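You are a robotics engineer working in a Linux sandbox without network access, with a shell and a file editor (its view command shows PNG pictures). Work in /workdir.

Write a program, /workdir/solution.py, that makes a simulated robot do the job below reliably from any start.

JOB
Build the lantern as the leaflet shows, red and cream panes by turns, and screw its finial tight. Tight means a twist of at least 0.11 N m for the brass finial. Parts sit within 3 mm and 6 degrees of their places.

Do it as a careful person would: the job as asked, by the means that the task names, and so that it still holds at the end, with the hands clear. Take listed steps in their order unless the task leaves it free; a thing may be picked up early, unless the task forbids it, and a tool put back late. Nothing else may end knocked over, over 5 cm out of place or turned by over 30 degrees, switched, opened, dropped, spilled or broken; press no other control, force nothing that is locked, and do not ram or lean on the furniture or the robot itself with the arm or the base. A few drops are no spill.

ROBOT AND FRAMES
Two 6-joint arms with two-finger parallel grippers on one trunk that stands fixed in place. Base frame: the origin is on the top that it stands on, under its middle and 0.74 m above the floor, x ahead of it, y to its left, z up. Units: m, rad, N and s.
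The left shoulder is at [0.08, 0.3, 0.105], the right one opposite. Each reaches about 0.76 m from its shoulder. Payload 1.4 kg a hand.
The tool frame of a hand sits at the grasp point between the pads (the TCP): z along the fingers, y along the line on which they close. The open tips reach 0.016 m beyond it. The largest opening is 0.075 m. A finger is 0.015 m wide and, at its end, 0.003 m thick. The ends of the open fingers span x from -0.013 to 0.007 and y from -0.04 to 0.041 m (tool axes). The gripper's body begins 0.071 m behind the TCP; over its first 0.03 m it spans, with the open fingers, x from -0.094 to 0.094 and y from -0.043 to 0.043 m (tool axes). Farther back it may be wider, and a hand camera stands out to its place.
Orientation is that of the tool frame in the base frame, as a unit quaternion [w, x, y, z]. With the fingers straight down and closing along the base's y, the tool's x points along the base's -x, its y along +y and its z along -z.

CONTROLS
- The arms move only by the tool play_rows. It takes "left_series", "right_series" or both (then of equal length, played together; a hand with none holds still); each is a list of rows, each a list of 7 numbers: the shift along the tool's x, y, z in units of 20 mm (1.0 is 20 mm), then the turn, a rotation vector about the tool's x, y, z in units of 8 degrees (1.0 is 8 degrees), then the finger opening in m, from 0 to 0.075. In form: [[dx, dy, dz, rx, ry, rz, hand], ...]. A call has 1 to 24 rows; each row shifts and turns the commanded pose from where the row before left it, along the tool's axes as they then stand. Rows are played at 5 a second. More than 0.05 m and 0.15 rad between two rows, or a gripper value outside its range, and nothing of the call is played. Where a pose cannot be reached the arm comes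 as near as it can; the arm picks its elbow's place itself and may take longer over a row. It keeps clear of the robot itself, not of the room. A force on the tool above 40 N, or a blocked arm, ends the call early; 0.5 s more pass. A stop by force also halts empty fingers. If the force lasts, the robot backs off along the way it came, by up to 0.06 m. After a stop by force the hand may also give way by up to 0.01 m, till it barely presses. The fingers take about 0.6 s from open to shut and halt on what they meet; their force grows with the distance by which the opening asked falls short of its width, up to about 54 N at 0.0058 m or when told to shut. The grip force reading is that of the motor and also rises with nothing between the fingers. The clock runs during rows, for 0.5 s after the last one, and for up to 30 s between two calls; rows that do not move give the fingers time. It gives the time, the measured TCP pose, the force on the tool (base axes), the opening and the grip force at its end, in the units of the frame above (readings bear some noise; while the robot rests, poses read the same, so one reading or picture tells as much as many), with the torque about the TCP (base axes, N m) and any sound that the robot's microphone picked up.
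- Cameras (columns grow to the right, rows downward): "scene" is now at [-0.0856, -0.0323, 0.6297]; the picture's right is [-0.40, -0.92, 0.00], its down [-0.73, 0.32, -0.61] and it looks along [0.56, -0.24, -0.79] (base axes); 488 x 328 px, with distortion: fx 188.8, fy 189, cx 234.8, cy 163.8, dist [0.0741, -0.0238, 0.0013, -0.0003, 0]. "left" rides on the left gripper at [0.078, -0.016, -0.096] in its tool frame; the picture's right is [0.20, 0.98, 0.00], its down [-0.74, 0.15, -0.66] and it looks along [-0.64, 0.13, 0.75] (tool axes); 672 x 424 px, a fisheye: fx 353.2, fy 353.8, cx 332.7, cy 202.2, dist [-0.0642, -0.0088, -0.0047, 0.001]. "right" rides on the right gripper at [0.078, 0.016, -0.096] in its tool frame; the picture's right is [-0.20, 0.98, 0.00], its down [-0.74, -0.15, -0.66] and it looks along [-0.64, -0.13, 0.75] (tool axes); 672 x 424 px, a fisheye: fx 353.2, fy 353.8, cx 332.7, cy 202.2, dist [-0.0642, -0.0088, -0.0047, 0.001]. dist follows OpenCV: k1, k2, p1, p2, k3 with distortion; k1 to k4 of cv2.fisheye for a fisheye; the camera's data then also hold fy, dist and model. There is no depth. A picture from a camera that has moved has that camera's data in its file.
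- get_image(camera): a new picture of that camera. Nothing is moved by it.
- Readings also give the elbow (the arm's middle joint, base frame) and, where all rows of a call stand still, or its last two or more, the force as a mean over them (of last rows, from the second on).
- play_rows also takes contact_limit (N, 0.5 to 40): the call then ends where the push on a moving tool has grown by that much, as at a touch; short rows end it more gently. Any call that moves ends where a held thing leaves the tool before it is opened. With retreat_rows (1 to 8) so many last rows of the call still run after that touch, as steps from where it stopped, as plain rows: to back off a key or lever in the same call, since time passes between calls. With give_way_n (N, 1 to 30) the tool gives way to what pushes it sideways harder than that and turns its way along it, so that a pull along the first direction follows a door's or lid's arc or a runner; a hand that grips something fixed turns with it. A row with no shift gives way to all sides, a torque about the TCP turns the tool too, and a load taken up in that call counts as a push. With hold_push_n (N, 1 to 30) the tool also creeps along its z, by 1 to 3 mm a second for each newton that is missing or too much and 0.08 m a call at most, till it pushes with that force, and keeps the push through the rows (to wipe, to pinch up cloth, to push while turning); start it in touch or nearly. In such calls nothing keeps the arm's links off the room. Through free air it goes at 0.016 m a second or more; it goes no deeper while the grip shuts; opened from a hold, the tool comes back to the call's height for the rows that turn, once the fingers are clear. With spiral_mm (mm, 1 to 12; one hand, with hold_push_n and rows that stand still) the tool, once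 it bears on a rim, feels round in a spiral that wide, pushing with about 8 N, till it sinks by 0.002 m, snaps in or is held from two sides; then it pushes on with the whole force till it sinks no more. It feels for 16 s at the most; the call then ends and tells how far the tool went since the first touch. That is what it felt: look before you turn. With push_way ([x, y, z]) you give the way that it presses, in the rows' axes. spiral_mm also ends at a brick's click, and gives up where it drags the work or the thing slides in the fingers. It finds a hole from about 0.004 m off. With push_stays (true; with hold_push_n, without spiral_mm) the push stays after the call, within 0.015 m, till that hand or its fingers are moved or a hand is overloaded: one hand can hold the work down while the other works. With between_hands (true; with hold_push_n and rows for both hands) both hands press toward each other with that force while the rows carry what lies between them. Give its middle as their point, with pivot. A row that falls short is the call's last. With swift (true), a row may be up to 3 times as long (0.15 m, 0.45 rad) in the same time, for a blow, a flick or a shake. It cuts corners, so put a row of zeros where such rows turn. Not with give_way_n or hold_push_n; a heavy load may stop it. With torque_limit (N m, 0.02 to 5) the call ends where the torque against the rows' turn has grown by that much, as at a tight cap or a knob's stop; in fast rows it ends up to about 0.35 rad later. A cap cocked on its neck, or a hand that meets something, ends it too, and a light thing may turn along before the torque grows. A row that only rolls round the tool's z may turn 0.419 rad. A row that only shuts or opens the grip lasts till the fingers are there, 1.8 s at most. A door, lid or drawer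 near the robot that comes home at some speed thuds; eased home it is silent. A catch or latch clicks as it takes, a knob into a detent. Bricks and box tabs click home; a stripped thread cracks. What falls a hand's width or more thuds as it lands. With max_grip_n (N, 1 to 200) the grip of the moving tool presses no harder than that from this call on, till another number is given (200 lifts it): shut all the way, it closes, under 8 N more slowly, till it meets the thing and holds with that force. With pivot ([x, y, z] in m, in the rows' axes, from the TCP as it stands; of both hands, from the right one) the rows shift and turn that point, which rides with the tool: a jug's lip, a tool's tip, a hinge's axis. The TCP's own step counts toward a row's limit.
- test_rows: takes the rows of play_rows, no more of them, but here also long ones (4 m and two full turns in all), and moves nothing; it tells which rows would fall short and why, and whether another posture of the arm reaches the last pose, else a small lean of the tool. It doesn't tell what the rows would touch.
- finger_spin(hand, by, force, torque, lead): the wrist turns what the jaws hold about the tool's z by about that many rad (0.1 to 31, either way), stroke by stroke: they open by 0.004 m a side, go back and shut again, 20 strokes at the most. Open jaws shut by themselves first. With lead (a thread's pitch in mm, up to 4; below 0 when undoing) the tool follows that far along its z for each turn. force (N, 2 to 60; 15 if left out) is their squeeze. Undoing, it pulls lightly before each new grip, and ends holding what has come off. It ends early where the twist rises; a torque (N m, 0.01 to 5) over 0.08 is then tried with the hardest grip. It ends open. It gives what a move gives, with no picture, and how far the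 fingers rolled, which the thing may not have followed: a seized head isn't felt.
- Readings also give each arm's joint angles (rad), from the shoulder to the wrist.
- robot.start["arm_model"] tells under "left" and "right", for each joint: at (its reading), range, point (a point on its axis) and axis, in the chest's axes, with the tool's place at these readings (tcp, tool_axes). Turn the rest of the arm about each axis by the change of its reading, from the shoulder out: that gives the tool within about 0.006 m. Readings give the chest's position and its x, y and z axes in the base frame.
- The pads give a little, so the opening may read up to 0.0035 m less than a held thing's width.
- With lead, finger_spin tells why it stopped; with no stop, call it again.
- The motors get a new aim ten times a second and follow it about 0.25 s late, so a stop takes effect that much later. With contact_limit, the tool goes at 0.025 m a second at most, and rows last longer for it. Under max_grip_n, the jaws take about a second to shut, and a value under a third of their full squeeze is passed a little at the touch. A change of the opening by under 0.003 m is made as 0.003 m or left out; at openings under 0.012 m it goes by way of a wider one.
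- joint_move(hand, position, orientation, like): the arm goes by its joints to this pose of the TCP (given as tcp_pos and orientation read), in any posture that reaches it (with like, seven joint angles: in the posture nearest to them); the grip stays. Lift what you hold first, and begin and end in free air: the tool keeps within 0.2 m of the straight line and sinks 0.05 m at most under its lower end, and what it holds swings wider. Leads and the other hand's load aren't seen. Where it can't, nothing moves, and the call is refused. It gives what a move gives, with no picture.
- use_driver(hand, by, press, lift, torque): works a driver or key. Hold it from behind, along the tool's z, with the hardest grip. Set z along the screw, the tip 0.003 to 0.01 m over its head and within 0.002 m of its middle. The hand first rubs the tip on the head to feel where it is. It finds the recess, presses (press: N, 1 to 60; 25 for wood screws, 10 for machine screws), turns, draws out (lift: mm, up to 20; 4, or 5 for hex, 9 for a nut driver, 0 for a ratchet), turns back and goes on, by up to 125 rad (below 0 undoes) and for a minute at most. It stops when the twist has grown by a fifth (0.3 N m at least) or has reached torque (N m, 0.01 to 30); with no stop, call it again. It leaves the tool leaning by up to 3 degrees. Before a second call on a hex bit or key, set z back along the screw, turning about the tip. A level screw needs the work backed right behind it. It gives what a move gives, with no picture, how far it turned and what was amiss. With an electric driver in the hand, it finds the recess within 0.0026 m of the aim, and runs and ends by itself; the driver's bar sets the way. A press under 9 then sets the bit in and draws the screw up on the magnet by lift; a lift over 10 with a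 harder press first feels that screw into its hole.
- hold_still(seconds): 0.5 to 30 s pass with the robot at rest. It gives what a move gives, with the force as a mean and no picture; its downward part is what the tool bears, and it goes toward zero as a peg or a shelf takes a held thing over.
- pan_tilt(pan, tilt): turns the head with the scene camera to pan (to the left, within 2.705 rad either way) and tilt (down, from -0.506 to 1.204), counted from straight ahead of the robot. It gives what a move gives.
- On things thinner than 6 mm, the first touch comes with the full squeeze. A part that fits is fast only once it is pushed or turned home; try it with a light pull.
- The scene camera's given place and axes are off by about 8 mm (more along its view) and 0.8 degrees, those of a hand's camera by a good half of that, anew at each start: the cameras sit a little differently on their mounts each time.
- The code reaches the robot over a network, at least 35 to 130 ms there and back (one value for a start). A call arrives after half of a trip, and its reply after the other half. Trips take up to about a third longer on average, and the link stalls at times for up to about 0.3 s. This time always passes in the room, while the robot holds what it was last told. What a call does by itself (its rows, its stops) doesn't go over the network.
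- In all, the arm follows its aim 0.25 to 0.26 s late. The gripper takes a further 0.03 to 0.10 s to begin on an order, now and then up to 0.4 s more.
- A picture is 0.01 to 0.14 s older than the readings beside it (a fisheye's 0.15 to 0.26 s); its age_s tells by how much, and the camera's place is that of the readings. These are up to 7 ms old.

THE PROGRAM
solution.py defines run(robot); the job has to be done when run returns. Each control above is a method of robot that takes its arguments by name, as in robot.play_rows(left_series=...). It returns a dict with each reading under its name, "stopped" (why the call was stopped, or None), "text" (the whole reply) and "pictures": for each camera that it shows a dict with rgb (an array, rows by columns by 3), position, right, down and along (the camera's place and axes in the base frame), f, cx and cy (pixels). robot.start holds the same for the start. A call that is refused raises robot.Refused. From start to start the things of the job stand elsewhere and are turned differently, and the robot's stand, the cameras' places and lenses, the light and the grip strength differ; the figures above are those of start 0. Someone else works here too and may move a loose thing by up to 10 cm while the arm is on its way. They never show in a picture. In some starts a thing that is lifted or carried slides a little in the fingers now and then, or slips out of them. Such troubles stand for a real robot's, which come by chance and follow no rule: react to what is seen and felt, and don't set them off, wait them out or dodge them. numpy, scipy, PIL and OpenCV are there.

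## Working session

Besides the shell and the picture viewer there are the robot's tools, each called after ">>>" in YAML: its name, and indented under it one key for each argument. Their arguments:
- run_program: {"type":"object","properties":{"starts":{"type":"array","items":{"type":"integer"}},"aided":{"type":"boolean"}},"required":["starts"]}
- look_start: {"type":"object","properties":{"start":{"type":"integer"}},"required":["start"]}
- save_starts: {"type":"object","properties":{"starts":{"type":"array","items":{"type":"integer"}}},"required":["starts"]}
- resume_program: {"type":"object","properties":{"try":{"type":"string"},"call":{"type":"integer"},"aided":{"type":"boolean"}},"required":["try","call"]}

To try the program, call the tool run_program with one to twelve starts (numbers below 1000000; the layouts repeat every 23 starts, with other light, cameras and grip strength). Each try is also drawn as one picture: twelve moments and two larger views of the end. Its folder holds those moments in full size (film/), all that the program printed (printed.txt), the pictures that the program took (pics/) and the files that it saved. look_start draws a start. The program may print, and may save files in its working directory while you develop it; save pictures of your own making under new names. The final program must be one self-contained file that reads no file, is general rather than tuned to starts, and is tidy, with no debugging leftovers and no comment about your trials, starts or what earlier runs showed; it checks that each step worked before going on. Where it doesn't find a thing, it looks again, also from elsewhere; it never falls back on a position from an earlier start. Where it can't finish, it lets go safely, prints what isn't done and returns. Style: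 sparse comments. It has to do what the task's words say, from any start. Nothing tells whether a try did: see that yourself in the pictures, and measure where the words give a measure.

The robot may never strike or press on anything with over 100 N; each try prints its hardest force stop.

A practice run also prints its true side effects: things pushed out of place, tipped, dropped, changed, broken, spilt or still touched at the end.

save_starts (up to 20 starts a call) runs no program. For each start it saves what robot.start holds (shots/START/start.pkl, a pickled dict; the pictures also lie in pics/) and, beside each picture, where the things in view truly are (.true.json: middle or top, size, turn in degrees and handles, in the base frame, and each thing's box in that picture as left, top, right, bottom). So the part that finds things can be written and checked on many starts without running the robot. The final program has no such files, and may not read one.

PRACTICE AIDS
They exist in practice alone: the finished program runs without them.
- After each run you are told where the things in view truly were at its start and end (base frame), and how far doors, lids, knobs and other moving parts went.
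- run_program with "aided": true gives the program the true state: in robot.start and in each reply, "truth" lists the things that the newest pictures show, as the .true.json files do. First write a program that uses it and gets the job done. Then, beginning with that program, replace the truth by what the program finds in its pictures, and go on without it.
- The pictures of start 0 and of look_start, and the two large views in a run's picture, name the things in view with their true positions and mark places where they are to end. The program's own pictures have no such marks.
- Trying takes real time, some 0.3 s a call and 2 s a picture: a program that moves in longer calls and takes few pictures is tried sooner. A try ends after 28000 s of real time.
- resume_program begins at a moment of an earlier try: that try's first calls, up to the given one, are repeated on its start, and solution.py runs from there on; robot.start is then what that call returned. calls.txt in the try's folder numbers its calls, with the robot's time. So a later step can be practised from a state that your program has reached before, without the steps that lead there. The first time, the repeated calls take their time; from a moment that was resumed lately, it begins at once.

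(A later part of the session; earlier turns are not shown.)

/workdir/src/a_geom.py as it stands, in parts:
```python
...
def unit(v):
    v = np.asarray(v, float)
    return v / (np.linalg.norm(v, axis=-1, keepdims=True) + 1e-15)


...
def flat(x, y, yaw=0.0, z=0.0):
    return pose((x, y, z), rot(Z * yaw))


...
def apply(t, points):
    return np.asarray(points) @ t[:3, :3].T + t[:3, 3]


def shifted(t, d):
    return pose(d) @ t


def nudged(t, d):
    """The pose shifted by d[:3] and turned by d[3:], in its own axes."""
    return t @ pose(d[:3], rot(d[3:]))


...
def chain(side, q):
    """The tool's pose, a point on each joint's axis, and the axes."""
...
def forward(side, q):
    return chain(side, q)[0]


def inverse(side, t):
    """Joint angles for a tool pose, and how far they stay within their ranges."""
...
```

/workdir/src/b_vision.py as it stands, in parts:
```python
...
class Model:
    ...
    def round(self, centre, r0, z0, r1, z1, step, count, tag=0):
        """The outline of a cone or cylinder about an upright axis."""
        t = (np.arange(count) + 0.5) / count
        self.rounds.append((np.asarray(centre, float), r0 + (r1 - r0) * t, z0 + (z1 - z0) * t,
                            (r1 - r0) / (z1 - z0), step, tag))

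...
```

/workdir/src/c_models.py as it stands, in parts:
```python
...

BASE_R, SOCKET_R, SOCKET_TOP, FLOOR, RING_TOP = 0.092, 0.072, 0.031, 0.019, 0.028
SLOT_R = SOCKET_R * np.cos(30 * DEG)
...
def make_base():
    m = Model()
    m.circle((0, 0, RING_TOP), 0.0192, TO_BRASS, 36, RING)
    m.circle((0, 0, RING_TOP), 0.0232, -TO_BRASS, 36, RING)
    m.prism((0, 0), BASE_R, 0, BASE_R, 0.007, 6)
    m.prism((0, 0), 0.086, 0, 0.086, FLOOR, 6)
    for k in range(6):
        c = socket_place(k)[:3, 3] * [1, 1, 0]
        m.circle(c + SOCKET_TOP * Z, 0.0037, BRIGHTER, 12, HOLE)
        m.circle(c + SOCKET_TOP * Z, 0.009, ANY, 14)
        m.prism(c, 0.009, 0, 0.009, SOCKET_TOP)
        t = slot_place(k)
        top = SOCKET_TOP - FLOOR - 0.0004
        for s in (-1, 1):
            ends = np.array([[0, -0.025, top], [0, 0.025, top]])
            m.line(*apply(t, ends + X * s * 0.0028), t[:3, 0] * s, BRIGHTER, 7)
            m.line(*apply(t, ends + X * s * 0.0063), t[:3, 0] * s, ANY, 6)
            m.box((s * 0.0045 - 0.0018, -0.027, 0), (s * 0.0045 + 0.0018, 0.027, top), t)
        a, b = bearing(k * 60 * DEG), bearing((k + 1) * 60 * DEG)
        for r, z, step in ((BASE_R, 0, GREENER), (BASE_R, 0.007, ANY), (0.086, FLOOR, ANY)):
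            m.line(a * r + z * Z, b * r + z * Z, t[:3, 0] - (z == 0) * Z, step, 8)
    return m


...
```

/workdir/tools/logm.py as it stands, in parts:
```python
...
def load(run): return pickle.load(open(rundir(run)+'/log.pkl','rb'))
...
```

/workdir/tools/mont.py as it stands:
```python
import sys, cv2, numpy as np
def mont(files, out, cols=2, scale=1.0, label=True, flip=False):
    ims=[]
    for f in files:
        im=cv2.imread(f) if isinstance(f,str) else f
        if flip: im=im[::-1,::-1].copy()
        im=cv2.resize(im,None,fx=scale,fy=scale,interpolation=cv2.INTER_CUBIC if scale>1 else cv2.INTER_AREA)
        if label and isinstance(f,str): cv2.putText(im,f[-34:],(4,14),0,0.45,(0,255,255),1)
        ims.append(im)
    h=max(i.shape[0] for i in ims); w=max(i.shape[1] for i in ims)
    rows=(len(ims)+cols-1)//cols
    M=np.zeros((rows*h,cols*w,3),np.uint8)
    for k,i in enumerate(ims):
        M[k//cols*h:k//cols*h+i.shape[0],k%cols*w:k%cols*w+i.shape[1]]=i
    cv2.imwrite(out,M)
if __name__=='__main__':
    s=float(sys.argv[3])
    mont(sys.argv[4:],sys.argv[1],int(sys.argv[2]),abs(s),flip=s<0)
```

```bash
cd /workdir; cat dev/lib0.py tools/core.py tools/logm.py tools/t1.py tools/t2.py
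```

```text
import numpy as np, pickle, time, cv2
from scipy.spatial.transform import Rotation as Rot
np.set_printoptions(precision=4,suppress=True,linewidth=170)
def quat_R(q): return Rot.from_quat([q[1],q[2],q[3],q[0]]).as_matrix()
def R_quat(R):
    x,y,z,w=Rot.from_matrix(R).as_quat(); return [w,x,y,z]
def rotv(v): return Rot.from_rotvec(v).as_matrix()
def logR(R): return Rot.from_matrix(R).as_rotvec()
def Rx(a): return rotv([a,0,0])
def Ry(a): return rotv([0,a,0])
def Rz(a): return rotv([0,0,a])
D=np.pi/180
DOWN=np.diag([-1.,1,-1])
def tool(yaw=0,tilt=0,roll=0): return Rz(yaw*D)@Ry(-tilt*D)@DOWN@Rz(roll*D)
LIM=np.array([[-2.583,3.019],[-1.536,2.059],[0.035,3.054],[-1.536,1.536],[0.035,3.107],[-2.059,2.059]])
def ik(side,p,R):
    sg=1 if side=='right' else -1
    W=p-0.044*R[:,0]-0.1663*R[:,2]-[0.06,-0.3*sg,0.105]
    a=np.arctan2(W[1],W[0]); M=Rz(-a)@R
    z=M[:,2]; side_a=np.arcsin(np.clip(z[1],-1,1)); pitch=np.arctan2(z[0],z[2])%(2*np.pi)
    N=(Ry(pitch)@Rx(-side_a)).T@M; roll=np.arctan2(N[1,0],N[0,0])
    u=np.hypot(W[0],W[1])-0.02-0.074*np.sin(pitch); v=W[2]-0.074*np.cos(pitch)
    L1,L2=0.264,np.hypot(0.245,0.06)
    c=(u*u+v*v-L1*L1-L2*L2)/(2*L1*L2)
    e=np.arccos(np.clip(c,-1,1))
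    q2=np.arctan2(u,v)-np.arctan2(L2*np.sin(e),L1+L2*np.cos(e)); q3=e+np.arctan2(0.06,0.245)
    q=np.array([sg*a,q2,q3,pitch-q2-q3,np.pi/2-sg*side_a,sg*roll])
    m=min((q-LIM[:,0]).min(),(LIM[:,1]-q).min(),(0.97-c)*3)
    return q,m
def az(side,p):
    return np.degrees(np.arctan2(p[1]+(0.3 if side=='right' else -0.3),p[0]-0.06))
class Arm:
    def __init__(s,robot,side):
        s.robot=robot; s.side=side; s.take(robot.start); s.w=0.075; s.cp=s.p.copy(); s.cR=s.R.copy()
    def take(s,r):
        s.r=r; s.p=np.array(r[s.side+'_tcp_pos']); s.R=quat_R(r[s.side+'_orientation'])
        s.f=np.array(r[s.side+'_contact_force']); s.t=np.array(r[s.side+'_torque']); s.g=r[s.side+'_gripper_width']; s.gf=r[s.side+'_grip_force']
        s.q=np.array(r[s.side+'_joint angles'])[[0,1,3,4,5,6]]
    def show(s,tag=''):
        extra=[l for l in s.r['text'].split('\n') if not l.startswith(('time_s','left_','right_','chest','head pan'))]
        print(tag,'t',s.r['time_s'],'cmd',s.cp,'err',np.round((s.p-s.cp)*1000,1),np.round(logR(s.R@s.cR.T)/D,2),'F',s.f,'T',s.t,'g',s.g,s.gf,s.r['stopped'] or '',*extra)
    def play(s,rows,**kw):
        rows=[[float(x) for x in r] for r in rows]
        while rows:
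            r=s.robot.play_rows(**{s.side+'_series':rows[:24]},**kw); rows=rows[24:]
            if r['stopped']: break
        s.take(r); return r
    def go(s,p,R=None,step=0.03,turn=0.13,pad=0,tag='go',**kw):
        p=np.array(p,float); R=s.cR if R is None else R
        rv=logR(s.cR.T@R)
        n=int(max(1,np.ceil(np.linalg.norm(p-s.cp)/step),np.ceil(np.linalg.norm(rv)/turn)))
        rows=[];Rk=s.cR;worst=9
        for k in range(n):
            rows.append([*(Rk.T@(p-s.cp)/n/0.02),*(rv/n/(8*D)),s.w]); Rk=Rk@rotv(rv/n)
            worst=min(worst,ik(s.side,s.cp+(p-s.cp)*(k+1)/n,Rk)[1])
        if worst<0: print('UNREACHABLE',p,worst); return None
        r=s.play(rows+[[0]*6+[s.w]]*pad,**kw); s.cp=p; s.cR=R
        s.show(tag); return r
    def grip(s,w,n=1,**kw):
        s.w=w; r=s.play([[0]*6+[w]]*n,**kw); s.show('grip'); return r
LOG=[]
def shot(robot,cam,name,arm=None):
    r=robot.get_image(camera=cam); d=dict(r['pictures'][cam]); d.update(name=name,cam=cam,truth=r.get('truth'))
    if arm is not None: d.update(p=arm.p,R=arm.R,q=arm.q,g=arm.g)
    LOG.append(d); pickle.dump(LOG,open('log.pkl','wb')); return d
def truth(r,name): return [t for t in r['truth'] if t['name']==name]
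def fk(side,q):
    sg=1 if side=='right' else -1
    A=Rz(sg*q[0]); p=np.array([0.06,-0.3*sg,0.105])+A@[0.02,0,0]
    p=p+A@Ry(q[1])@[0,0,0.264]; p=p+A@Ry(q[1]+q[2])@[-0.06,0,0.245]
    B=A@Ry(q[1]+q[2]+q[3]); p=p+B@[0,0,0.074]
    R=B@Rx(sg*(q[4]-np.pi/2))@Rz(sg*q[5])
    return p+R@[0.044,0,0.1663],R
def goj(a,p,R,pad=2,tag='goj',quiet=True,**kw):
    q0=ik(a.side,a.cp,a.cR)[0]; q1,m=ik(a.side,np.array(p,float),R)
    if m<0.02: print('UNREACHABLE',p,q1); return False
    n=1
    while True:
        P=[(a.cp,a.cR)]+[fk(a.side,q0+(q1-q0)*(k+1)/n) for k in range(n)]
        rows=[[*(R0.T@(p1-p0)/0.02),*(logR(R0.T@R1)/(8*D)),a.w] for (p0,R0),(p1,R1) in zip(P,P[1:])]
        r=np.array(rows)
        if np.linalg.norm(r[:,:3],axis=1).max()<2 and np.linalg.norm(r[:,3:6],axis=1).max()<1: break
        n+=1
    a.play(rows+[[0]*6+[a.w]]*pad,**kw); a.cp,a.cR=P[-1]
    if not quiet or a.r['stopped'] or 'out of reach' in a.r['text']: a.show(tag)
    return True
def look_pose(side,eye,target,off=20):
    d=np.array(target,float)-eye; yaw=np.degrees(np.arctan2(d[1],d[0])); tl=np.degrees(np.arctan2(np.hypot(d[0],d[1]),-d[2]))
    R=tool(yaw,tl-off); return np.array(eye)-R@[0.078,0.016 if side=='right' else -0.016,-0.096],R
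import sys,glob,pickle
sys.path.insert(0,'/workdir/tools')
for _f in sorted(glob.glob('/workdir/src/[a-y]_*.py')): exec(compile(open(_f).read(),_f,'exec'))
from logm import load,bright,rundir
from mont import mont
np.set_printoptions(precision=4,suppress=True,linewidth=190)
def draw(pic,items,scale=2,crop=True,text='',pad=12):
    im=cv2.resize(bright(pic.rgb[...,::-1]),None,fx=scale,fy=scale,interpolation=cv2.INTER_CUBIC); allu=[]
    cs,_=cv2.findContours(cv2.resize(pic.blind,None,fx=scale,fy=scale,interpolation=cv2.INTER_NEAREST),cv2.RETR_LIST,cv2.CHAIN_APPROX_NONE); cv2.drawContours(im,cs,-1,(255,100,0),1)
    for it in items:
        if isinstance(it,Fit): u=pic.project(apply(it.pose,it.marks[:,:3])); h=it.hits
        else:
            mk=outline(pic,it[0],it[1]); u=pic.project(apply(it[1],mk[:,:3])); h=np.full(len(u),2)
        allu.append(u)
        for q,k in zip(u,h):
            x,y=np.rint((q+0.5)*scale-0.5).astype(int); cv2.circle(im,(int(x),int(y)),1 if scale>1.5 else 0,[(255,0,255),(0,255,0),(255,255,0)][int(k)],-1)
    if crop and len(allu) and len(np.vstack(allu)):
        u=np.vstack(allu); a=np.maximum((u.min(0)-pad)*scale,0).astype(int); b=((u.max(0)+pad)*scale).astype(int); im=im[a[1]:b[1],a[0]:b[0]]
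    im=np.ascontiguousarray(im[::-1,::-1] if pic.fisheye else im)
    cv2.putText(im,text,(3,12),0,0.42,(0,255,255),1); return im
def tr(d,name): return [t for t in d['truth'] if t['name']==name]
import sys,pickle,glob,cv2,numpy as np
sys.path.insert(0,'/workdir/tools')
from mont import mont
# logm.py run[.start] out cols scale idx[:x0,y0,x1,y1]...
def rundir(run):
    r,*s=str(run).split('.')
    return sorted(glob.glob(f'/workdir/runs/{int(r):03d}_*'+('start'+s[0] if s else '')))[0]
def load(run): return pickle.load(open(rundir(run)+'/log.pkl','rb'))
def bright(im): return (np.clip(im/255*1.3,0,1)**0.75*255).astype(np.uint8)
if __name__=='__main__':
    L=load(sys.argv[1]); ims=[]
    idx=sys.argv[5:] or [str(i) for i in range(len(L))]
    for a in idx:
        i,*b=a.split(':'); d=L[int(i)]
        im=bright(d['rgb'][...,::-1])
        if d['cam']!='scene': im=im[::-1,::-1]
        if b: x0,y0,x1,y1=map(int,b[0].split(',')); im=im[y0:y1,x0:x1]
        im=cv2.resize(im,None,fx=float(sys.argv[4]),fy=float(sys.argv[4]),interpolation=cv2.INTER_CUBIC if float(sys.argv[4])>1 else cv2.INTER_AREA)
        cv2.putText(im,f"{i} {d['name']}",(4,14),0,0.5,(0,255,255),1); ims.append(im)
    mont(ims,sys.argv[2],int(sys.argv[3]),1)
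from core import *
import time
out={}
for run,B in [('6.0',flat(0.372,-0.174,179*DEG)),('6.3',flat(0.348,-0.185,87*DEG))]:
    L=[d for d in load(run) if d['name'].startswith('base')]; ims=[];res=[]
    for d in L:
        t0=time.time()
        pic=Picture(d); tool=pose(d['p'],d['R']); blind_out_hand(pic,tool,d['g'],22)
        # sweep camera rotation errors
        g=np.arange(-9,9.1,0.6)*DEG; best=[]
        cands=[pic.pose@pose(r=rot([a,b,c]))@inv(pic.pose)@B for a in g for b in g for c in np.arange(-6,6.1,3)*DEG]
        sc=sweep(pic,BASE,cands,3.0,around=B)
        fs=[]
        for k in np.argsort(-sc)[:1]:
          for dz in (-0.012,0,0.012):
            fs.append(fit(pic,BASE,cands[k],[.015,.015,.015,.06,.06,.06],(8,6,5,4,3,3,2,2,1.5),start=shifted(cands[k],dz*unit(cands[k][:3,3]-pic.pose[:3,3]))))
        f=max(fs,key=lambda f:f.match)
        ims.append(draw(pic,[f],1,text='%.2f %d'%(f.match,f.seen),pad=3)); res.append(dict(q=d['q'],cq=d.get('cq'),tool=tool,read=pic.read,inCam=inv(pic.pose)@f.pose,info=f.info,match=f.match,name=d['name']))
    print(time.time()-t0,np.round([r['match'] for r in res],2))
    out[run]=(B,res); mont(ims[:24],f'view/a{run[-1]}.png',6,1)
pickle.dump(out,open('view/cal.pkl','wb'))
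from core import *
def mk(P):
    m = Model()
    m.circle((0, 0, P['zr']), P['ri'], TO_BRASS, 36, 1)
    m.circle((0, 0, P['zr']), P['rr'], -TO_BRASS, 36, 2)
    m.prism((0, 0), P['R1'], 0, P['R1'], P['z1'], 6); m.prism((0, 0), P['R2'], 0, P['R2'], P['z2'], 6)
    for k in range(6):
        c = socket_place(k)[:3, 3] * [1, 1, 0]
        m.circle(c + SOCKET_TOP * Z, P['rh'], BRIGHTER, 12, 3)
        m.circle(c + SOCKET_TOP * Z, P['ro'], ANY, 14,4)
        m.prism(c, 0.009, 0, 0.009, SOCKET_TOP)
        t = slot_place(k); top = P['zw']-FLOOR
        for s in (-1, 1):
            ends = np.array([[0, -0.025, top], [0, 0.025, top]])
            m.line(*apply(t, ends + X * (P['wc']+s * P['w0'])), t[:3, 0] * s, BRIGHTER, 7,5)
            m.line(*apply(t, ends + X * (P['wc']+s * P['w1'])), t[:3, 0] * s, ANY, 6,6)
            m.box((s * 0.0045 - 0.0015, -0.027, 0), (s * 0.0045 + 0.0015, 0.027, top), t)
        a, b = bearing(k * 60 * DEG), bearing((k + 1) * 60 * DEG)
        for j,(r, z, step) in enumerate(((P['R1'], P['z0'], GREENER), (P['R1'], P['z1'], ANY), (P['R2'], P['z2'], ANY),(P['R2'], P['z1'], ANY))):
            m.line(a * r + z * Z, b * r + z * Z, t[:3, 0] - (j == 0) * Z, step, 8,7+j)
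    return m
P=dict(zr=.028,ri=.0192,rr=.0232,R1=.092,z0=0,z1=.007,R2=.086,z2=.019,rh=.0037,ro=.009,zw=.0306,wc=0,w0=.0028,w1=.0063)
cal=pickle.load(open('view/cal.pkl','rb')); V=[]
for run,(B,res) in cal.items():
    for d,r in zip([d for d in load(run) if d['name'].startswith('base')],res):
        pic=Picture(d); blind_out_hand(pic,r['tool'],d['g'],22); V.append([pic,pic.pose@r['inCam']])
names=list(P)
for it,reach in enumerate([4,3,3,2.5,2,2,2]):
    m=mk(P); dM=np.stack([(mk({**P,k:P[k]+1e-4}).marks[:,:3]-m.marks[:,:3])/1e-4 for k in names],-1)
    m.marks=np.c_[m.marks,np.arange(len(m.marks))]; H=np.eye(len(P))*1e3; g=np.zeros(len(P)); st=[]
    for v in V:
        pic,t=v; mm=outline(pic,m,t); J,off,s=edge_rows(pic,mm,t,reach)
        Jp=np.einsum('ni,nik->nk',J[:,:3],dM[mm[:,13].astype(int)])
        w=np.clip((s-.35)/1.2,0,1)/(1+(off/(0.4*reach))**2)**2
        A=np.linalg.inv(J.T@(J*w[:,None])); Bm=J.T@(Jp*w[:,None])
        H+=Jp.T@(Jp*w[:,None])-Bm.T@A@Bm; g+=Jp.T@(w*off)-Bm.T@A@J.T@(w*off)
        v[1]=nudged(t,A@J.T@(w*off)); st.append(np.c_[mm[:,12],off,s])
    d=np.linalg.solve(H,g); P={k:P[k]+1.3*x for k,x in zip(names,d)}
    print({k:round(float(x)*1000,2) for k,x in P.items()})
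st=np.vstack(st)
for k in range(1,11):
    a=st[st[:,0]==k]; print(k,len(a),'strength',np.median(a[:,2]).round(2),'mad',np.median(np.abs(a[a[:,2]>0.6,1])).round(2),'hit',((np.abs(a[:,1])<0.8)&(a[:,2]>0.6)).mean().round(2))
```

```bash
cd /workdir; python3 - <<'E'
import sys; sys.path.insert(0,'tools')
from logm import load
for r in ['5','7']:
    print(r,[(i,d['name'],d['cam']) for i,d in enumerate(load(r))])
E
ls runs/004_start0 runs/004_start0/pics; python3 tools/logm.py 5 view/a.png 3 0.8
```

```text
5 [(0, 'base', 'right'), (1, 'base', 'right'), (2, 'base', 'right'), (3, 'base', 'right'), (4, 'base', 'right'), (5, 'base', 'right'), (6, 'base', 'right'), (7, 'base', 'right'), (8, 'base', 'right'), (9, 'base', 'right'), (10, 'posts', 'right'), (11, 'posts', 'right'), (12, 'roof', 'right'), (13, 'roof', 'right'), (14, 'roof', 'right'), (15, 'roof', 'right'), (16, 'posts', 'right'), (17, 'posts', 'right'), (18, 'finial', 'right'), (19, 'finial', 'right')]
7 [(0, 'grip', 'left'), (1, 'grip', 'left'), (2, 'grip', 'left'), (3, 'grip', 'left'), (4, 'grip', 'left'), (5, 'roof', 'right'), (6, 'roof', 'right'), (7, 'roof', 'right'), (8, 'roof', 'right'), (9, 'roof', 'right'), (10, 'roof', 'right'), (11, 'roof', 'right'), (12, 'roof', 'left'), (13, 'roof', 'left'), (14, 'roof', 'left'), (15, 'panes', 'left')]
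runs/004_start0:
calls.txt
film
film.png
log.pkl
pics
printed.txt
solution.py

runs/004_start0/pics:
000_left.json
000_left.png
000_right.json
000_right.png
000_scene.json
000_scene.png
005_right.json
005_right.png
007_right.json
007_right.png
009_right.json
009_right.png
011_right.json
011_right.png
014_right.json
014_right.png
016_right.json
016_right.png
018_right.json
018_right.png
021_right.json
021_right.png
024_right.json
024_right.png
026_right.json
026_right.png
029_right.json
029_right.png
032_right.json
032_right.png
034_right.json
034_right.png
038_right.json
038_right.png
```

View /workdir/start0/pics/000_scene.png

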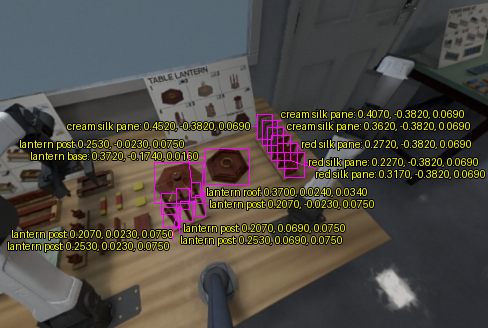

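View /workdir/view/a.png

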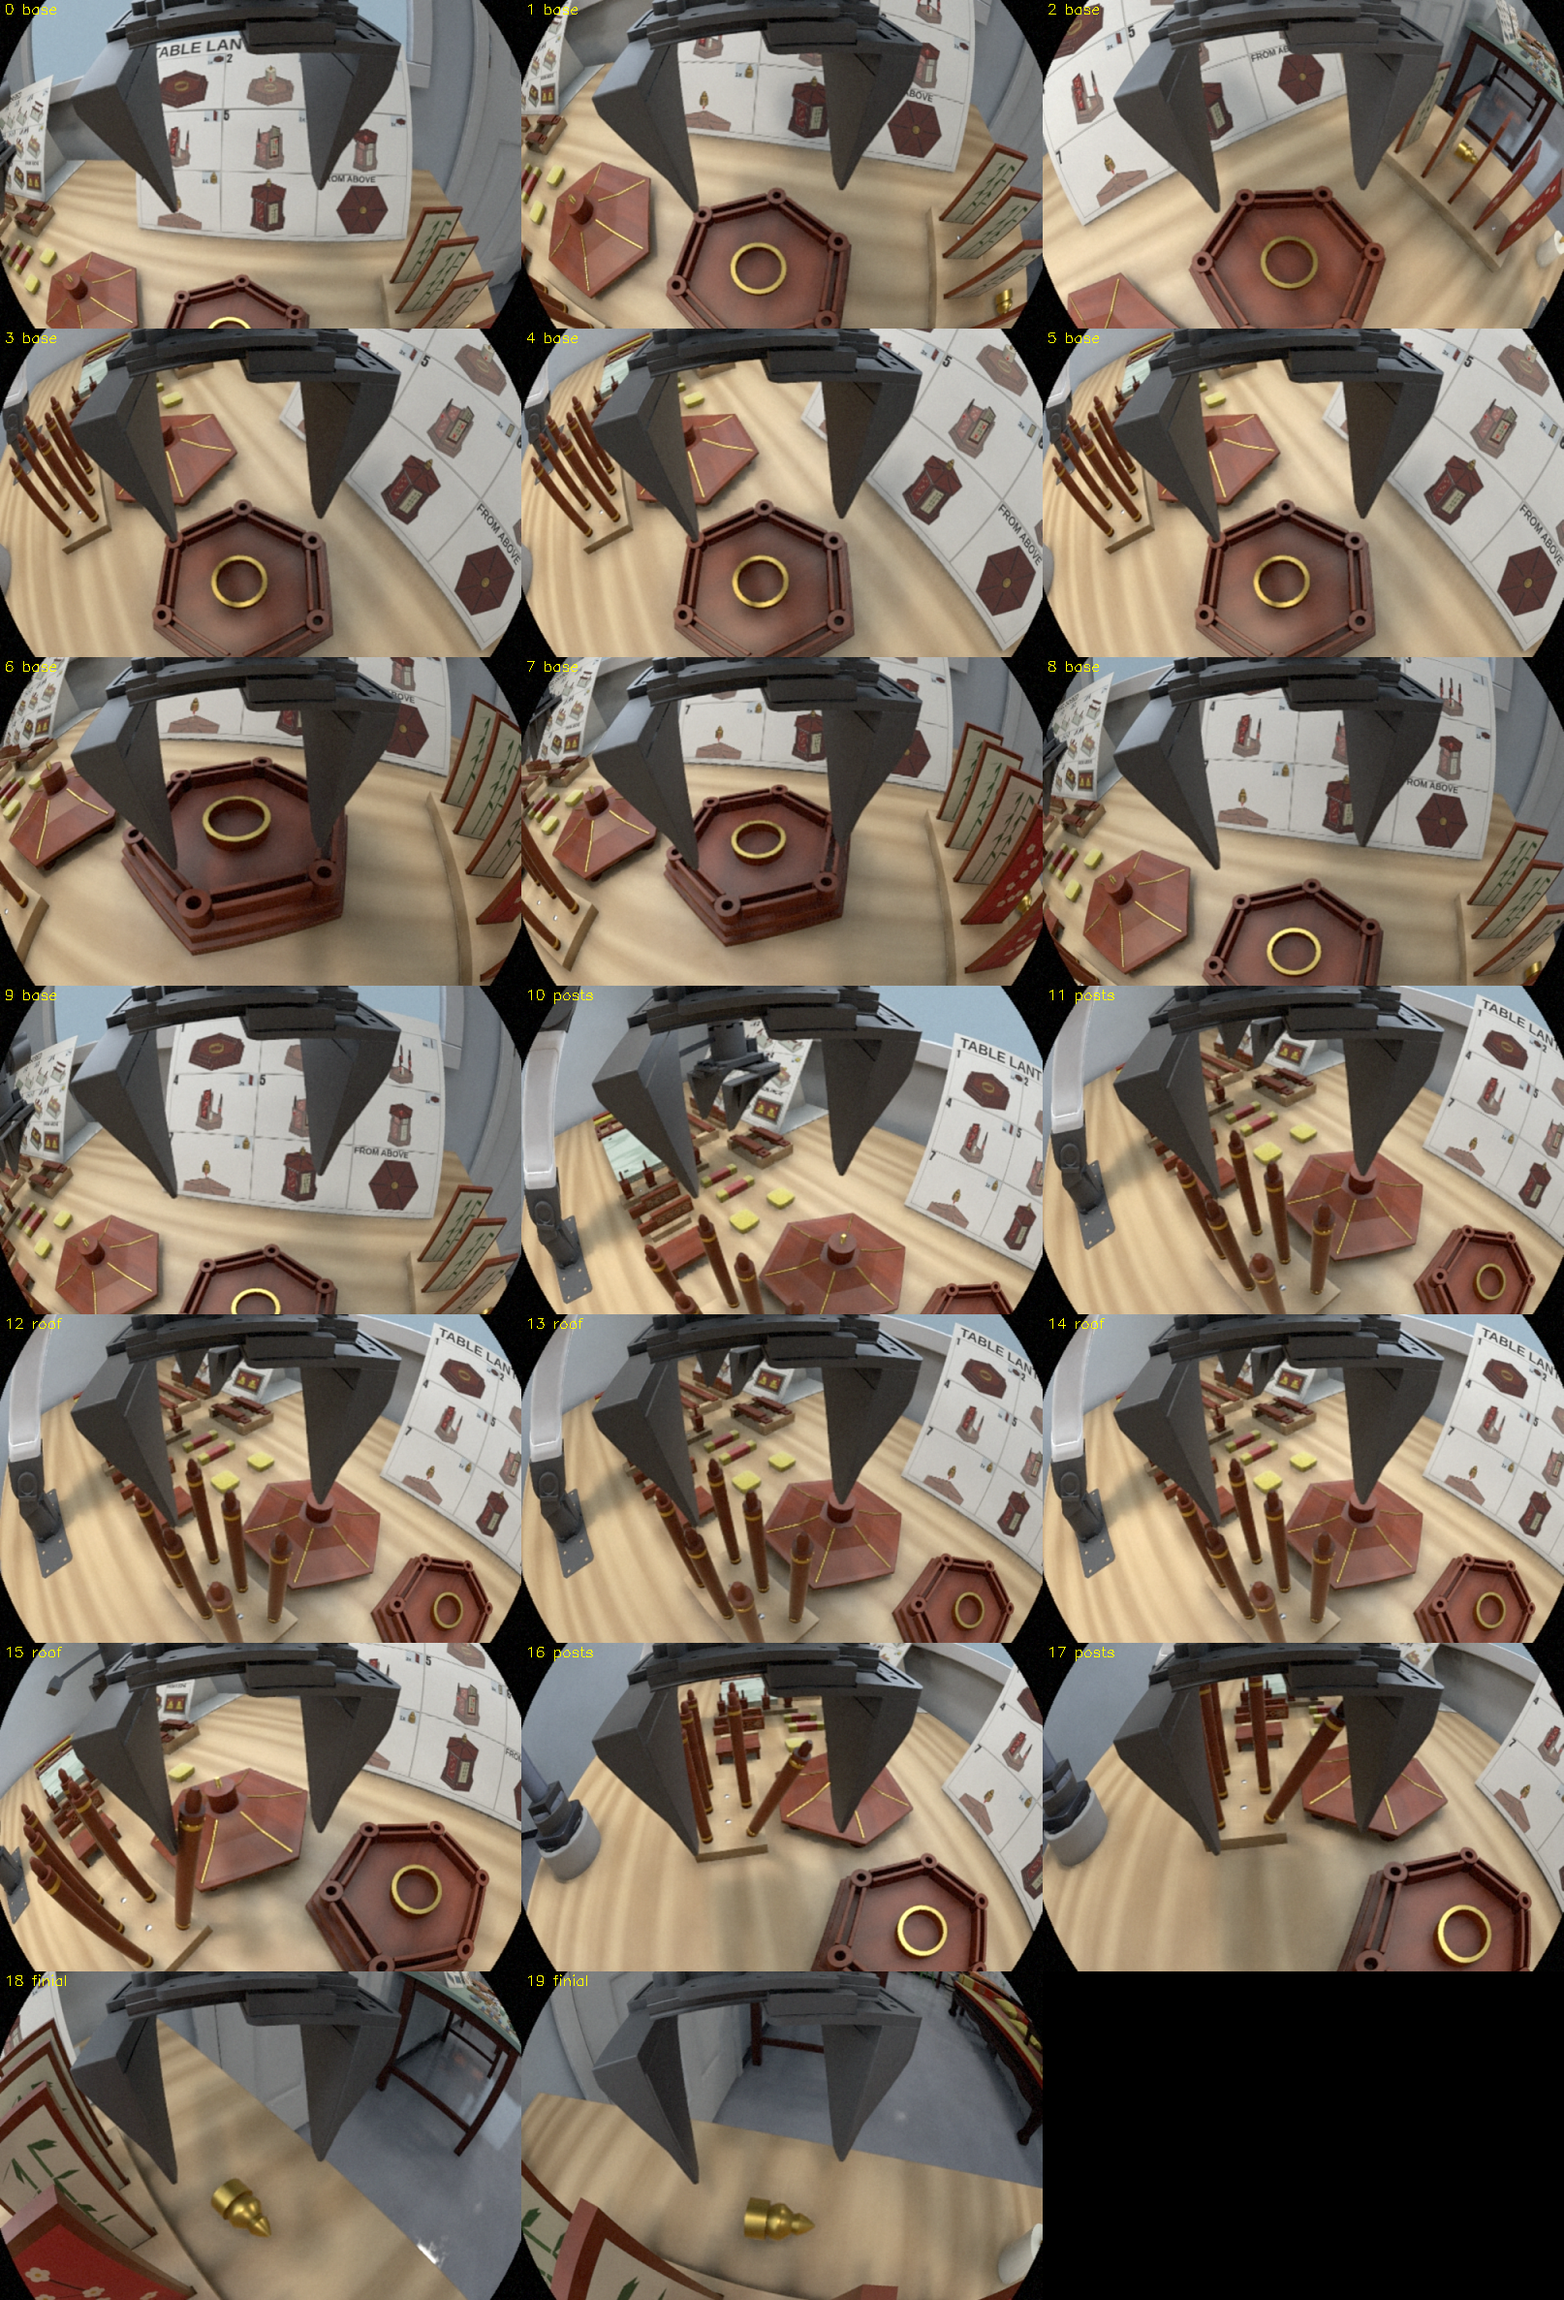

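```bash
cd /workdir; python3 - <<'E'
s=open('src/c_models.py').read()
s=s.replace("0.0037, BRIGHTER","0.0040, BRIGHTER").replace("X * s * 0.0028","X * s * 0.003").replace("X * s * 0.0063","X * s * 0.00625").replace("0.0232","0.0231").replace("SOCKET_TOP - FLOOR - 0.0004","SOCKET_TOP - FLOOR - 0.0002")
s=s.replace("(BASE_R, 0, GREENER), (BASE_R, 0.007, ANY), (0.086, FLOOR, ANY)","(BASE_R, 0.0008, GREENER), (BASE_R, 0.007, ANY), (0.0865, FLOOR, ANY)").replace("(z == 0)","(z < 0.001)").replace("0.092, 0.072","0.0919, 0.072")
s=s.replace("m.box((s * 0.0045 - 0.0018, -0.027, 0), (s * 0.0045 + 0.0018, 0.027, top), t)","m.box((s * 0.0046 - 0.0016, -0.027, 0), (s * 0.0046 + 0.0016, 0.027, top), t)")
open('src/c_models.py','w').write(s)
E
cd tools && sed -i "s#'view/#'/workdir/view/#g; s#f'view/#f'/workdir/view/#g" t1.py && python3 t1.py; cat ../dev/e2.py
```

```text
0.4840223789215088 [0.86 0.82 0.92 0.89 0.9  0.9  0.83 0.92 0.9  0.91 0.89 0.84 0.94 0.87 0.88 0.89 0.9  0.87 0.85 0.88 0.88 0.89 0.84 0.87 0.89 0.92 0.89 0.92 0.86 0.89 0.84 0.83 0.85 0.87 0.88 0.91 0.9
 0.85 0.83 0.87 0.92 0.93 0.91 0.87]
0.6377956867218018 [0.88 0.84 0.9  0.92 0.91 0.89 0.95 0.94 0.89 0.9  0.88 0.86 0.93 0.9  0.94 0.92 0.95 0.9  0.92 0.89 0.9  0.9  0.87 0.9  0.91 0.92 0.92 0.93 0.89 0.84 0.89 0.88 0.9  0.9  0.91 0.94 0.83
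 0.87 0.89 0.92 0.92 0.9  0.89 0.88]
def run(robot):
    a=Arm(robot,'right'); b=Arm(robot,'left')
    S=lambda n: shot(robot,'right',n,a)
    B=np.array(truth(robot.start,'lantern base')[0]['centre']); A=az('right',B)
    goj(a,a.p+[0.02,-0.02,0.1],tool(az('right',a.p),25))
    goj(a,[B[0],B[1],0.22],tool(A,25))
    rng=np.random.default_rng(1); n=0
    u=np.array([np.cos(A*D),np.sin(A*D),0])
    while n<36:
        R=Rz(A*D)@Ry(-rng.uniform(-5,35)*D)@Rx(rng.uniform(-25,25)*D)@DOWN@Rz(rng.uniform(-90,90)*D)
        p=np.r_[B[:2]+rng.uniform(-0.07,0.07,2),rng.uniform(0.07,0.2)]
        c=p+R@[0.078,0.016,-0.096]; v=R.T@(B-c); v/=np.linalg.norm(v)
        if ik('right',p,R)[1]<0.06 or v@[-0.64,-0.13,0.75]<0.9 or v@[-0.74,-0.15,-0.66]>-0.12: continue
        pts=np.array([p+R@x for x in [[0,0,0.016],[0,0.045,0],[0,-0.045,0],[0.1,0.05,-0.07],[0.1,-0.05,-0.07],[-0.09,0.05,-0.07],[-0.09,-0.05,-0.07]]])
        if any(x[2]<0.055 or (x[2]<0.17 and not(-0.13<x[1]-B[1]<0.12)) for x in pts): continue
        n+=1
        goj(a,p,R); d=S('base'); d['cq']=ik('right',a.cp,a.cR)[0]
        if n%9==0:
            q=ik('right',p,R)[0]
            for sg in (1,-1):
                goj(a,*fk('right',q+sg*0.04),pad=0); goj(a,p,R); d=S('base%+d'%sg); d['cq']=q
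    goj(a,[B[0]-0.03,B[1],0.2],tool(A,20))
    if robot.start['right_tcp_pos'][0]!=0.1866: return
    goj(a,[0.16,-0.13,0.17],tool(60,5))
    goj(a,[0.1,-0.12,0.04],tool(80,0))
    for w in [0.075,0.05,0.03,0.013,0.0]:
        a.grip(w,4); S('finger')
    a.grip(0.075,4)
    goj(a,[0.13,-0.12,0.17],tool(70,5))
    goj(a,[0.33,-0.15,0.25],tool(20,30))
    goj(b,[0.42,0.28,0.25],tool(0,30))
    goj(b,[0.3,0.06,0.3],tool(-60,50))
    for R in [tool(0,30),tool(20,20,90),tool(20,25,-90)]:
        goj(a,[0.33,-0.15,0.24],R); d=shot(robot,'left','grip',b); d['other']=(a.p,a.R)
    goj(a,[0.33,-0.15,0.24],tool(0,30))
    a.grip(0.005,4); d=shot(robot,'left','grip',b); d['other']=(a.p,a.R); shot(robot,'scene','scene')
```

```bash
cd /workdir; cat > tools/t3.py <<'E'
from core import *
from scipy.optimize import least_squares
cal=pickle.load(open('/workdir/view/cal.pkl','rb'))
def grav(q):
    # torque of unit masses at: elbow, wrist(p4), p5, tcp
    T,P,A=chain('right',q)
    pts=[P[2],P[3],P[4],T[:3,3],apply(T,[0.06,0,-0.09])]
    first=[2,3,4,6,6]
    G=np.zeros((6,len(pts)))
    for j in range(6):
        for k,p in enumerate(pts):
            if j<first[k]: G[j,k]=A[j]@np.cross(p-P[j],-Z)
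    return G
for run,(B,res) in cal.items():
    B=B.copy()
    Q=np.array([inverse('right',r['tool'])[0] for r in res]); CQ=np.array([r['cq'] for r in res]); Qr=np.array([r['q'] for r in res])
    print(run,'q from tool - q read',np.abs(Q-Qr).max(0))
    E=(Qr-CQ)/DEG
    dirn=np.sign(np.diff(np.vstack([CQ[:1]*0,CQ]),axis=0))
    for i,r in enumerate(res):
        if r['name']=='base+1': dirn[i]=-1
        if r['name']=='base-1': dirn[i]=1
    for j in range(6):
        Gs=np.array([grav(q)[j] for q in Qr])
        A=np.c_[np.ones(len(Q)),dirn[:,j],Gs[:,3]][1:]
        c,*_=np.linalg.lstsq(A,E[1:,j],rcond=None)
        print(' joint',j,'err deg: const,dir,grav',c.round(2),'res',(E[1:,j]-A@c).std().round(2), 'range',E[:,j].min().round(2),E[:,j].max().round(2))
    mount=np.array([inv(r['tool'])@r['read'] for r in res]); M=mount.mean(0); u,_,v=np.linalg.svd(M[:3,:3]); M[:3,:3]=u@v
    print('mount',M[:3,3],mount[:,:3,3].std(0))
    GG=np.array([grav(q) for q in Qr])
    def resid(x,use,sig=False):
        P={};i=0
        for k,n in use: P[k]=x[i:i+n]; i+=n
        out=[]
        Bm=nudged(B,P['B']) if 'B' in P else B
        if 'Bf' in P: Bm=B@flat(P['Bf'][0],P['Bf'][1],P['Bf'][2])
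        for r,q,G,d in zip(res,Qr,GG,dirn):
            qq=q+P['off']
            if 'sag' in P: qq=qq+P['sag']*G[:,3]
            if 'sag2' in P: qq=qq+P['sag2']*G[:,2]
            if 'back' in P: qq=qq+P['back']*d
            if 'gback' in P: qq=qq+P['gback']*np.tanh(G[:,3]/0.02)
            if 'scale' in P: qq=qq+P['scale']*(q-Qr.mean(0))
            if 'sin' in P: qq=qq+P['sin'][:6]*np.sin(q)+P['sin'][6:]*np.cos(q)
            T=forward('right',qq)
            if 'len' in P:
                _,pp,_=chain('right',qq); T=shifted(T,P['len'][0]*unit(pp[2]-pp[1])+P['len'][1]*unit(pp[3]-pp[2])+P['len'][2]*unit(pp[4]-pp[3]))
            C=nudged(T@M,P['cam'])
            pred=inv(C)@Bm
            out.append(gap(pred,r['inCam']))
        out=np.array(out)
        if sig: return out
        return np.r_[(out/[.0005,.0005,.0005,.003,.003,.002]).ravel(),x/0.2]
    for extra in [[],[('sag',6)],[('back',6)],[('sag',6),('back',6)],[('sag',6),('back',6),('gback',6)],[('sag',6),('back',6),('scale',6)],[('sag',6),('back',6),('B',6)],[('sag',6),('back',6),('len',3),('B',6)],[('sag',6),('back',6),('sin',12),('B',6),('gback',6)]]:
        use=[('off',6),('cam',6)]+extra
        if not any(k=='B' for k,n in use): use.append(('Bf',3))
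        s=least_squares(resid,np.zeros(sum(n for k,n in use)),args=(use,)); o=resid(s.x,use,True)
        print([k for k,n in extra],'rms mm',(o[:,:3].std(0)*1000).round(2),'deg',(o[:,3:].std(0)/DEG).round(2))
        i=0
        for k,n in use:
            v=s.x[i:i+n]; i+=n
            print('     ',k,np.r_[v[:3]*1000,v[3:]/DEG].round(2) if k in('cam','B') else (v*1000).round(1) if k in('len','Bf') else (v/DEG).round(2))
E
cd tools; python3 t3.py
```

```text
6.0 q from tool - q read [0.0024 0.002  0.0046 0.0024 0.0024 0.0029]
 joint 0 err deg: const,dir,grav [-0.12 -0.3   0.  ] res 0.23 range -0.82 0.65
 joint 1 err deg: const,dir,grav [ 0.56 -0.87 -1.95] res 0.26 range -1.37 1.56
 joint 2 err deg: const,dir,grav [ 0.46 -1.09 -0.26] res 0.31 range -1.16 2.16
 joint 3 err deg: const,dir,grav [-0.23 -0.79  2.09] res 0.31 range -1.54 1.11
 joint 4 err deg: const,dir,grav [-0.04 -0.69  4.  ] res 0.23 range -1.3 1.16
 joint 5 err deg: const,dir,grav [-0.1  -0.91 -5.63] res 0.23 range -1.33 1.24
mount [ 0.0777  0.0161 -0.0963] [0.0003 0.0006 0.0002]
[] rms mm [1.04 0.76 0.55] deg [0.17 0.19 0.22]
      off [ 0.08 -0.11  1.02  2.17  0.32 -1.43]
      cam [-10.03  -0.58  -8.23   0.04   0.51  -1.37]
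      Bf [13.2  2.2 -2.4]
['sag'] rms mm [0.86 0.68 0.52] deg [0.14 0.15 0.2 ]
      off [ 0.03 -0.98  1.5   2.52  0.35 -1.49]
      cam [-10.11  -2.37  -6.5    0.18   0.55  -1.41]
      sag [ 0.    1.55 -2.51  6.34  3.45  6.08]
      Bf [14.   2.9 -1.5]
['back'] rms mm [0.85 0.61 0.43] deg [0.12 0.13 0.11]
      off [ 0.15  0.2   0.64  2.32  0.42 -1.36]
      cam [-9.95 -0.97 -8.08 -0.03  0.5  -1.28]
      back [-0.17 -0.08 -0.01 -0.07 -0.09 -0.15]
      Bf [12.3  1.6 -3.7]
['sag', 'back'] rms mm [0.65 0.48 0.36] deg [0.11 0.13 0.11]
      off [ 0.1  -0.75  0.99  2.54  0.43 -1.42]
      cam [-10.03  -2.29  -6.51   0.19   0.54  -1.33]
      sag [-0.    1.66 -1.58  5.16  3.89 -1.85]
      back [-0.16 -0.08 -0.04 -0.06 -0.07 -0.15]
      Bf [13.   2.3 -2.7]
['sag', 'back', 'gback'] rms mm [0.55 0.47 0.38] deg [0.1  0.11 0.11]
      off [ 0.11 -0.37  0.34  2.55  0.44 -1.41]
      cam [-10.01  -2.21  -6.67   0.17   0.53  -1.32]
      sag [ 0.    1.98 -0.64  1.69  2.77 -3.34]
      back [-0.16 -0.08 -0.04 -0.05 -0.06 -0.15]
      gback [-0.   -0.37  0.34  0.16  0.05  0.06]
      Bf [12.7  2.1 -2.9]
['sag', 'back', 'scale'] rms mm [0.59 0.47 0.35] deg [0.1  0.13 0.1 ]
      off [ 0.06 -1.52  2.02  2.08  0.46 -1.46]
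      cam [-10.09  -1.53  -7.69   0.34   0.56  -1.36]
      sag [ 0.    3.24 -3.23  8.38  7.56 -2.16]
      back [-0.16 -0.08 -0.04 -0.07 -0.07 -0.15]
      scale [ 0.26  0.04  0.17  0.59  0.72 -0.03]
      Bf [14.3  3.  -2. ]
['sag', 'back', 'B'] rms mm [0.54 0.49 0.26] deg [0.09 0.11 0.1 ]
      off [ 0.12 -0.77  0.85  3.12  0.18 -1.35]
      cam [-10.08  -0.97  -7.98   0.13   0.52  -1.25]
      sag [ 0.    1.8  -2.55  4.97  2.97 -0.9 ]
      back [-0.16 -0.08 -0.03 -0.07 -0.06 -0.14]
      B [14.68  1.44  3.63 -0.25 -0.28 -0.21]
['sag', 'back', 'len', 'B'] rms mm [0.53 0.49 0.26] deg [0.09 0.11 0.1 ]
      off [ 0.12 -0.57  0.8   3.12  0.19 -1.35]
      cam [-10.09  -1.48  -7.49   0.15   0.52  -1.25]
      sag [-0.    1.61 -2.5   4.64  3.5  -0.65]
      back [-0.16 -0.08 -0.03 -0.07 -0.06 -0.14]
      len [ 0.3  0.4 -1. ]
      B [14.39  1.35  3.56 -0.2  -0.38 -0.21]
['sag', 'back', 'sin', 'B', 'gback'] rms mm [0.47 0.46 0.27] deg [0.09 0.09 0.09]
      off [ 0.44 -0.09 -0.21  2.95  0.28 -1.36]
      cam [-10.13  -2.21  -6.91   0.15   0.53  -1.25]
      sag [-0.   -0.18  0.83  1.91  2.48 -0.79]
      back [-0.16 -0.07 -0.04 -0.07 -0.05 -0.12]
      sin [-0.18  0.56  0.23  0.11 -0.1  -0.05 -0.54  0.49 -0.12  0.04  0.09  0.08]
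      B [13.76  2.56 -0.27 -0.13 -0.59 -0.5 ]
      gback [-0.   -0.09 -0.21  0.09  0.1   0.02]Traceback (most recent call last):
  File "/workdir/tools/t3.py", line 16, in <module>
    Q=np.array([inverse('right',r['tool'])[0] for r in res]); CQ=np.array([r['cq'] for r in res]); Qr=np.array([r['q'] for r in res])
                                                                 ~~~~~~~~^^^^^^^^^^^^^^^^^^^^^^^^
ValueError: setting an array element with a sequence. The requested array has an inhomogeneous shape after 1 dimensions. The detected shape was (44,) + inhomogeneous part.
```

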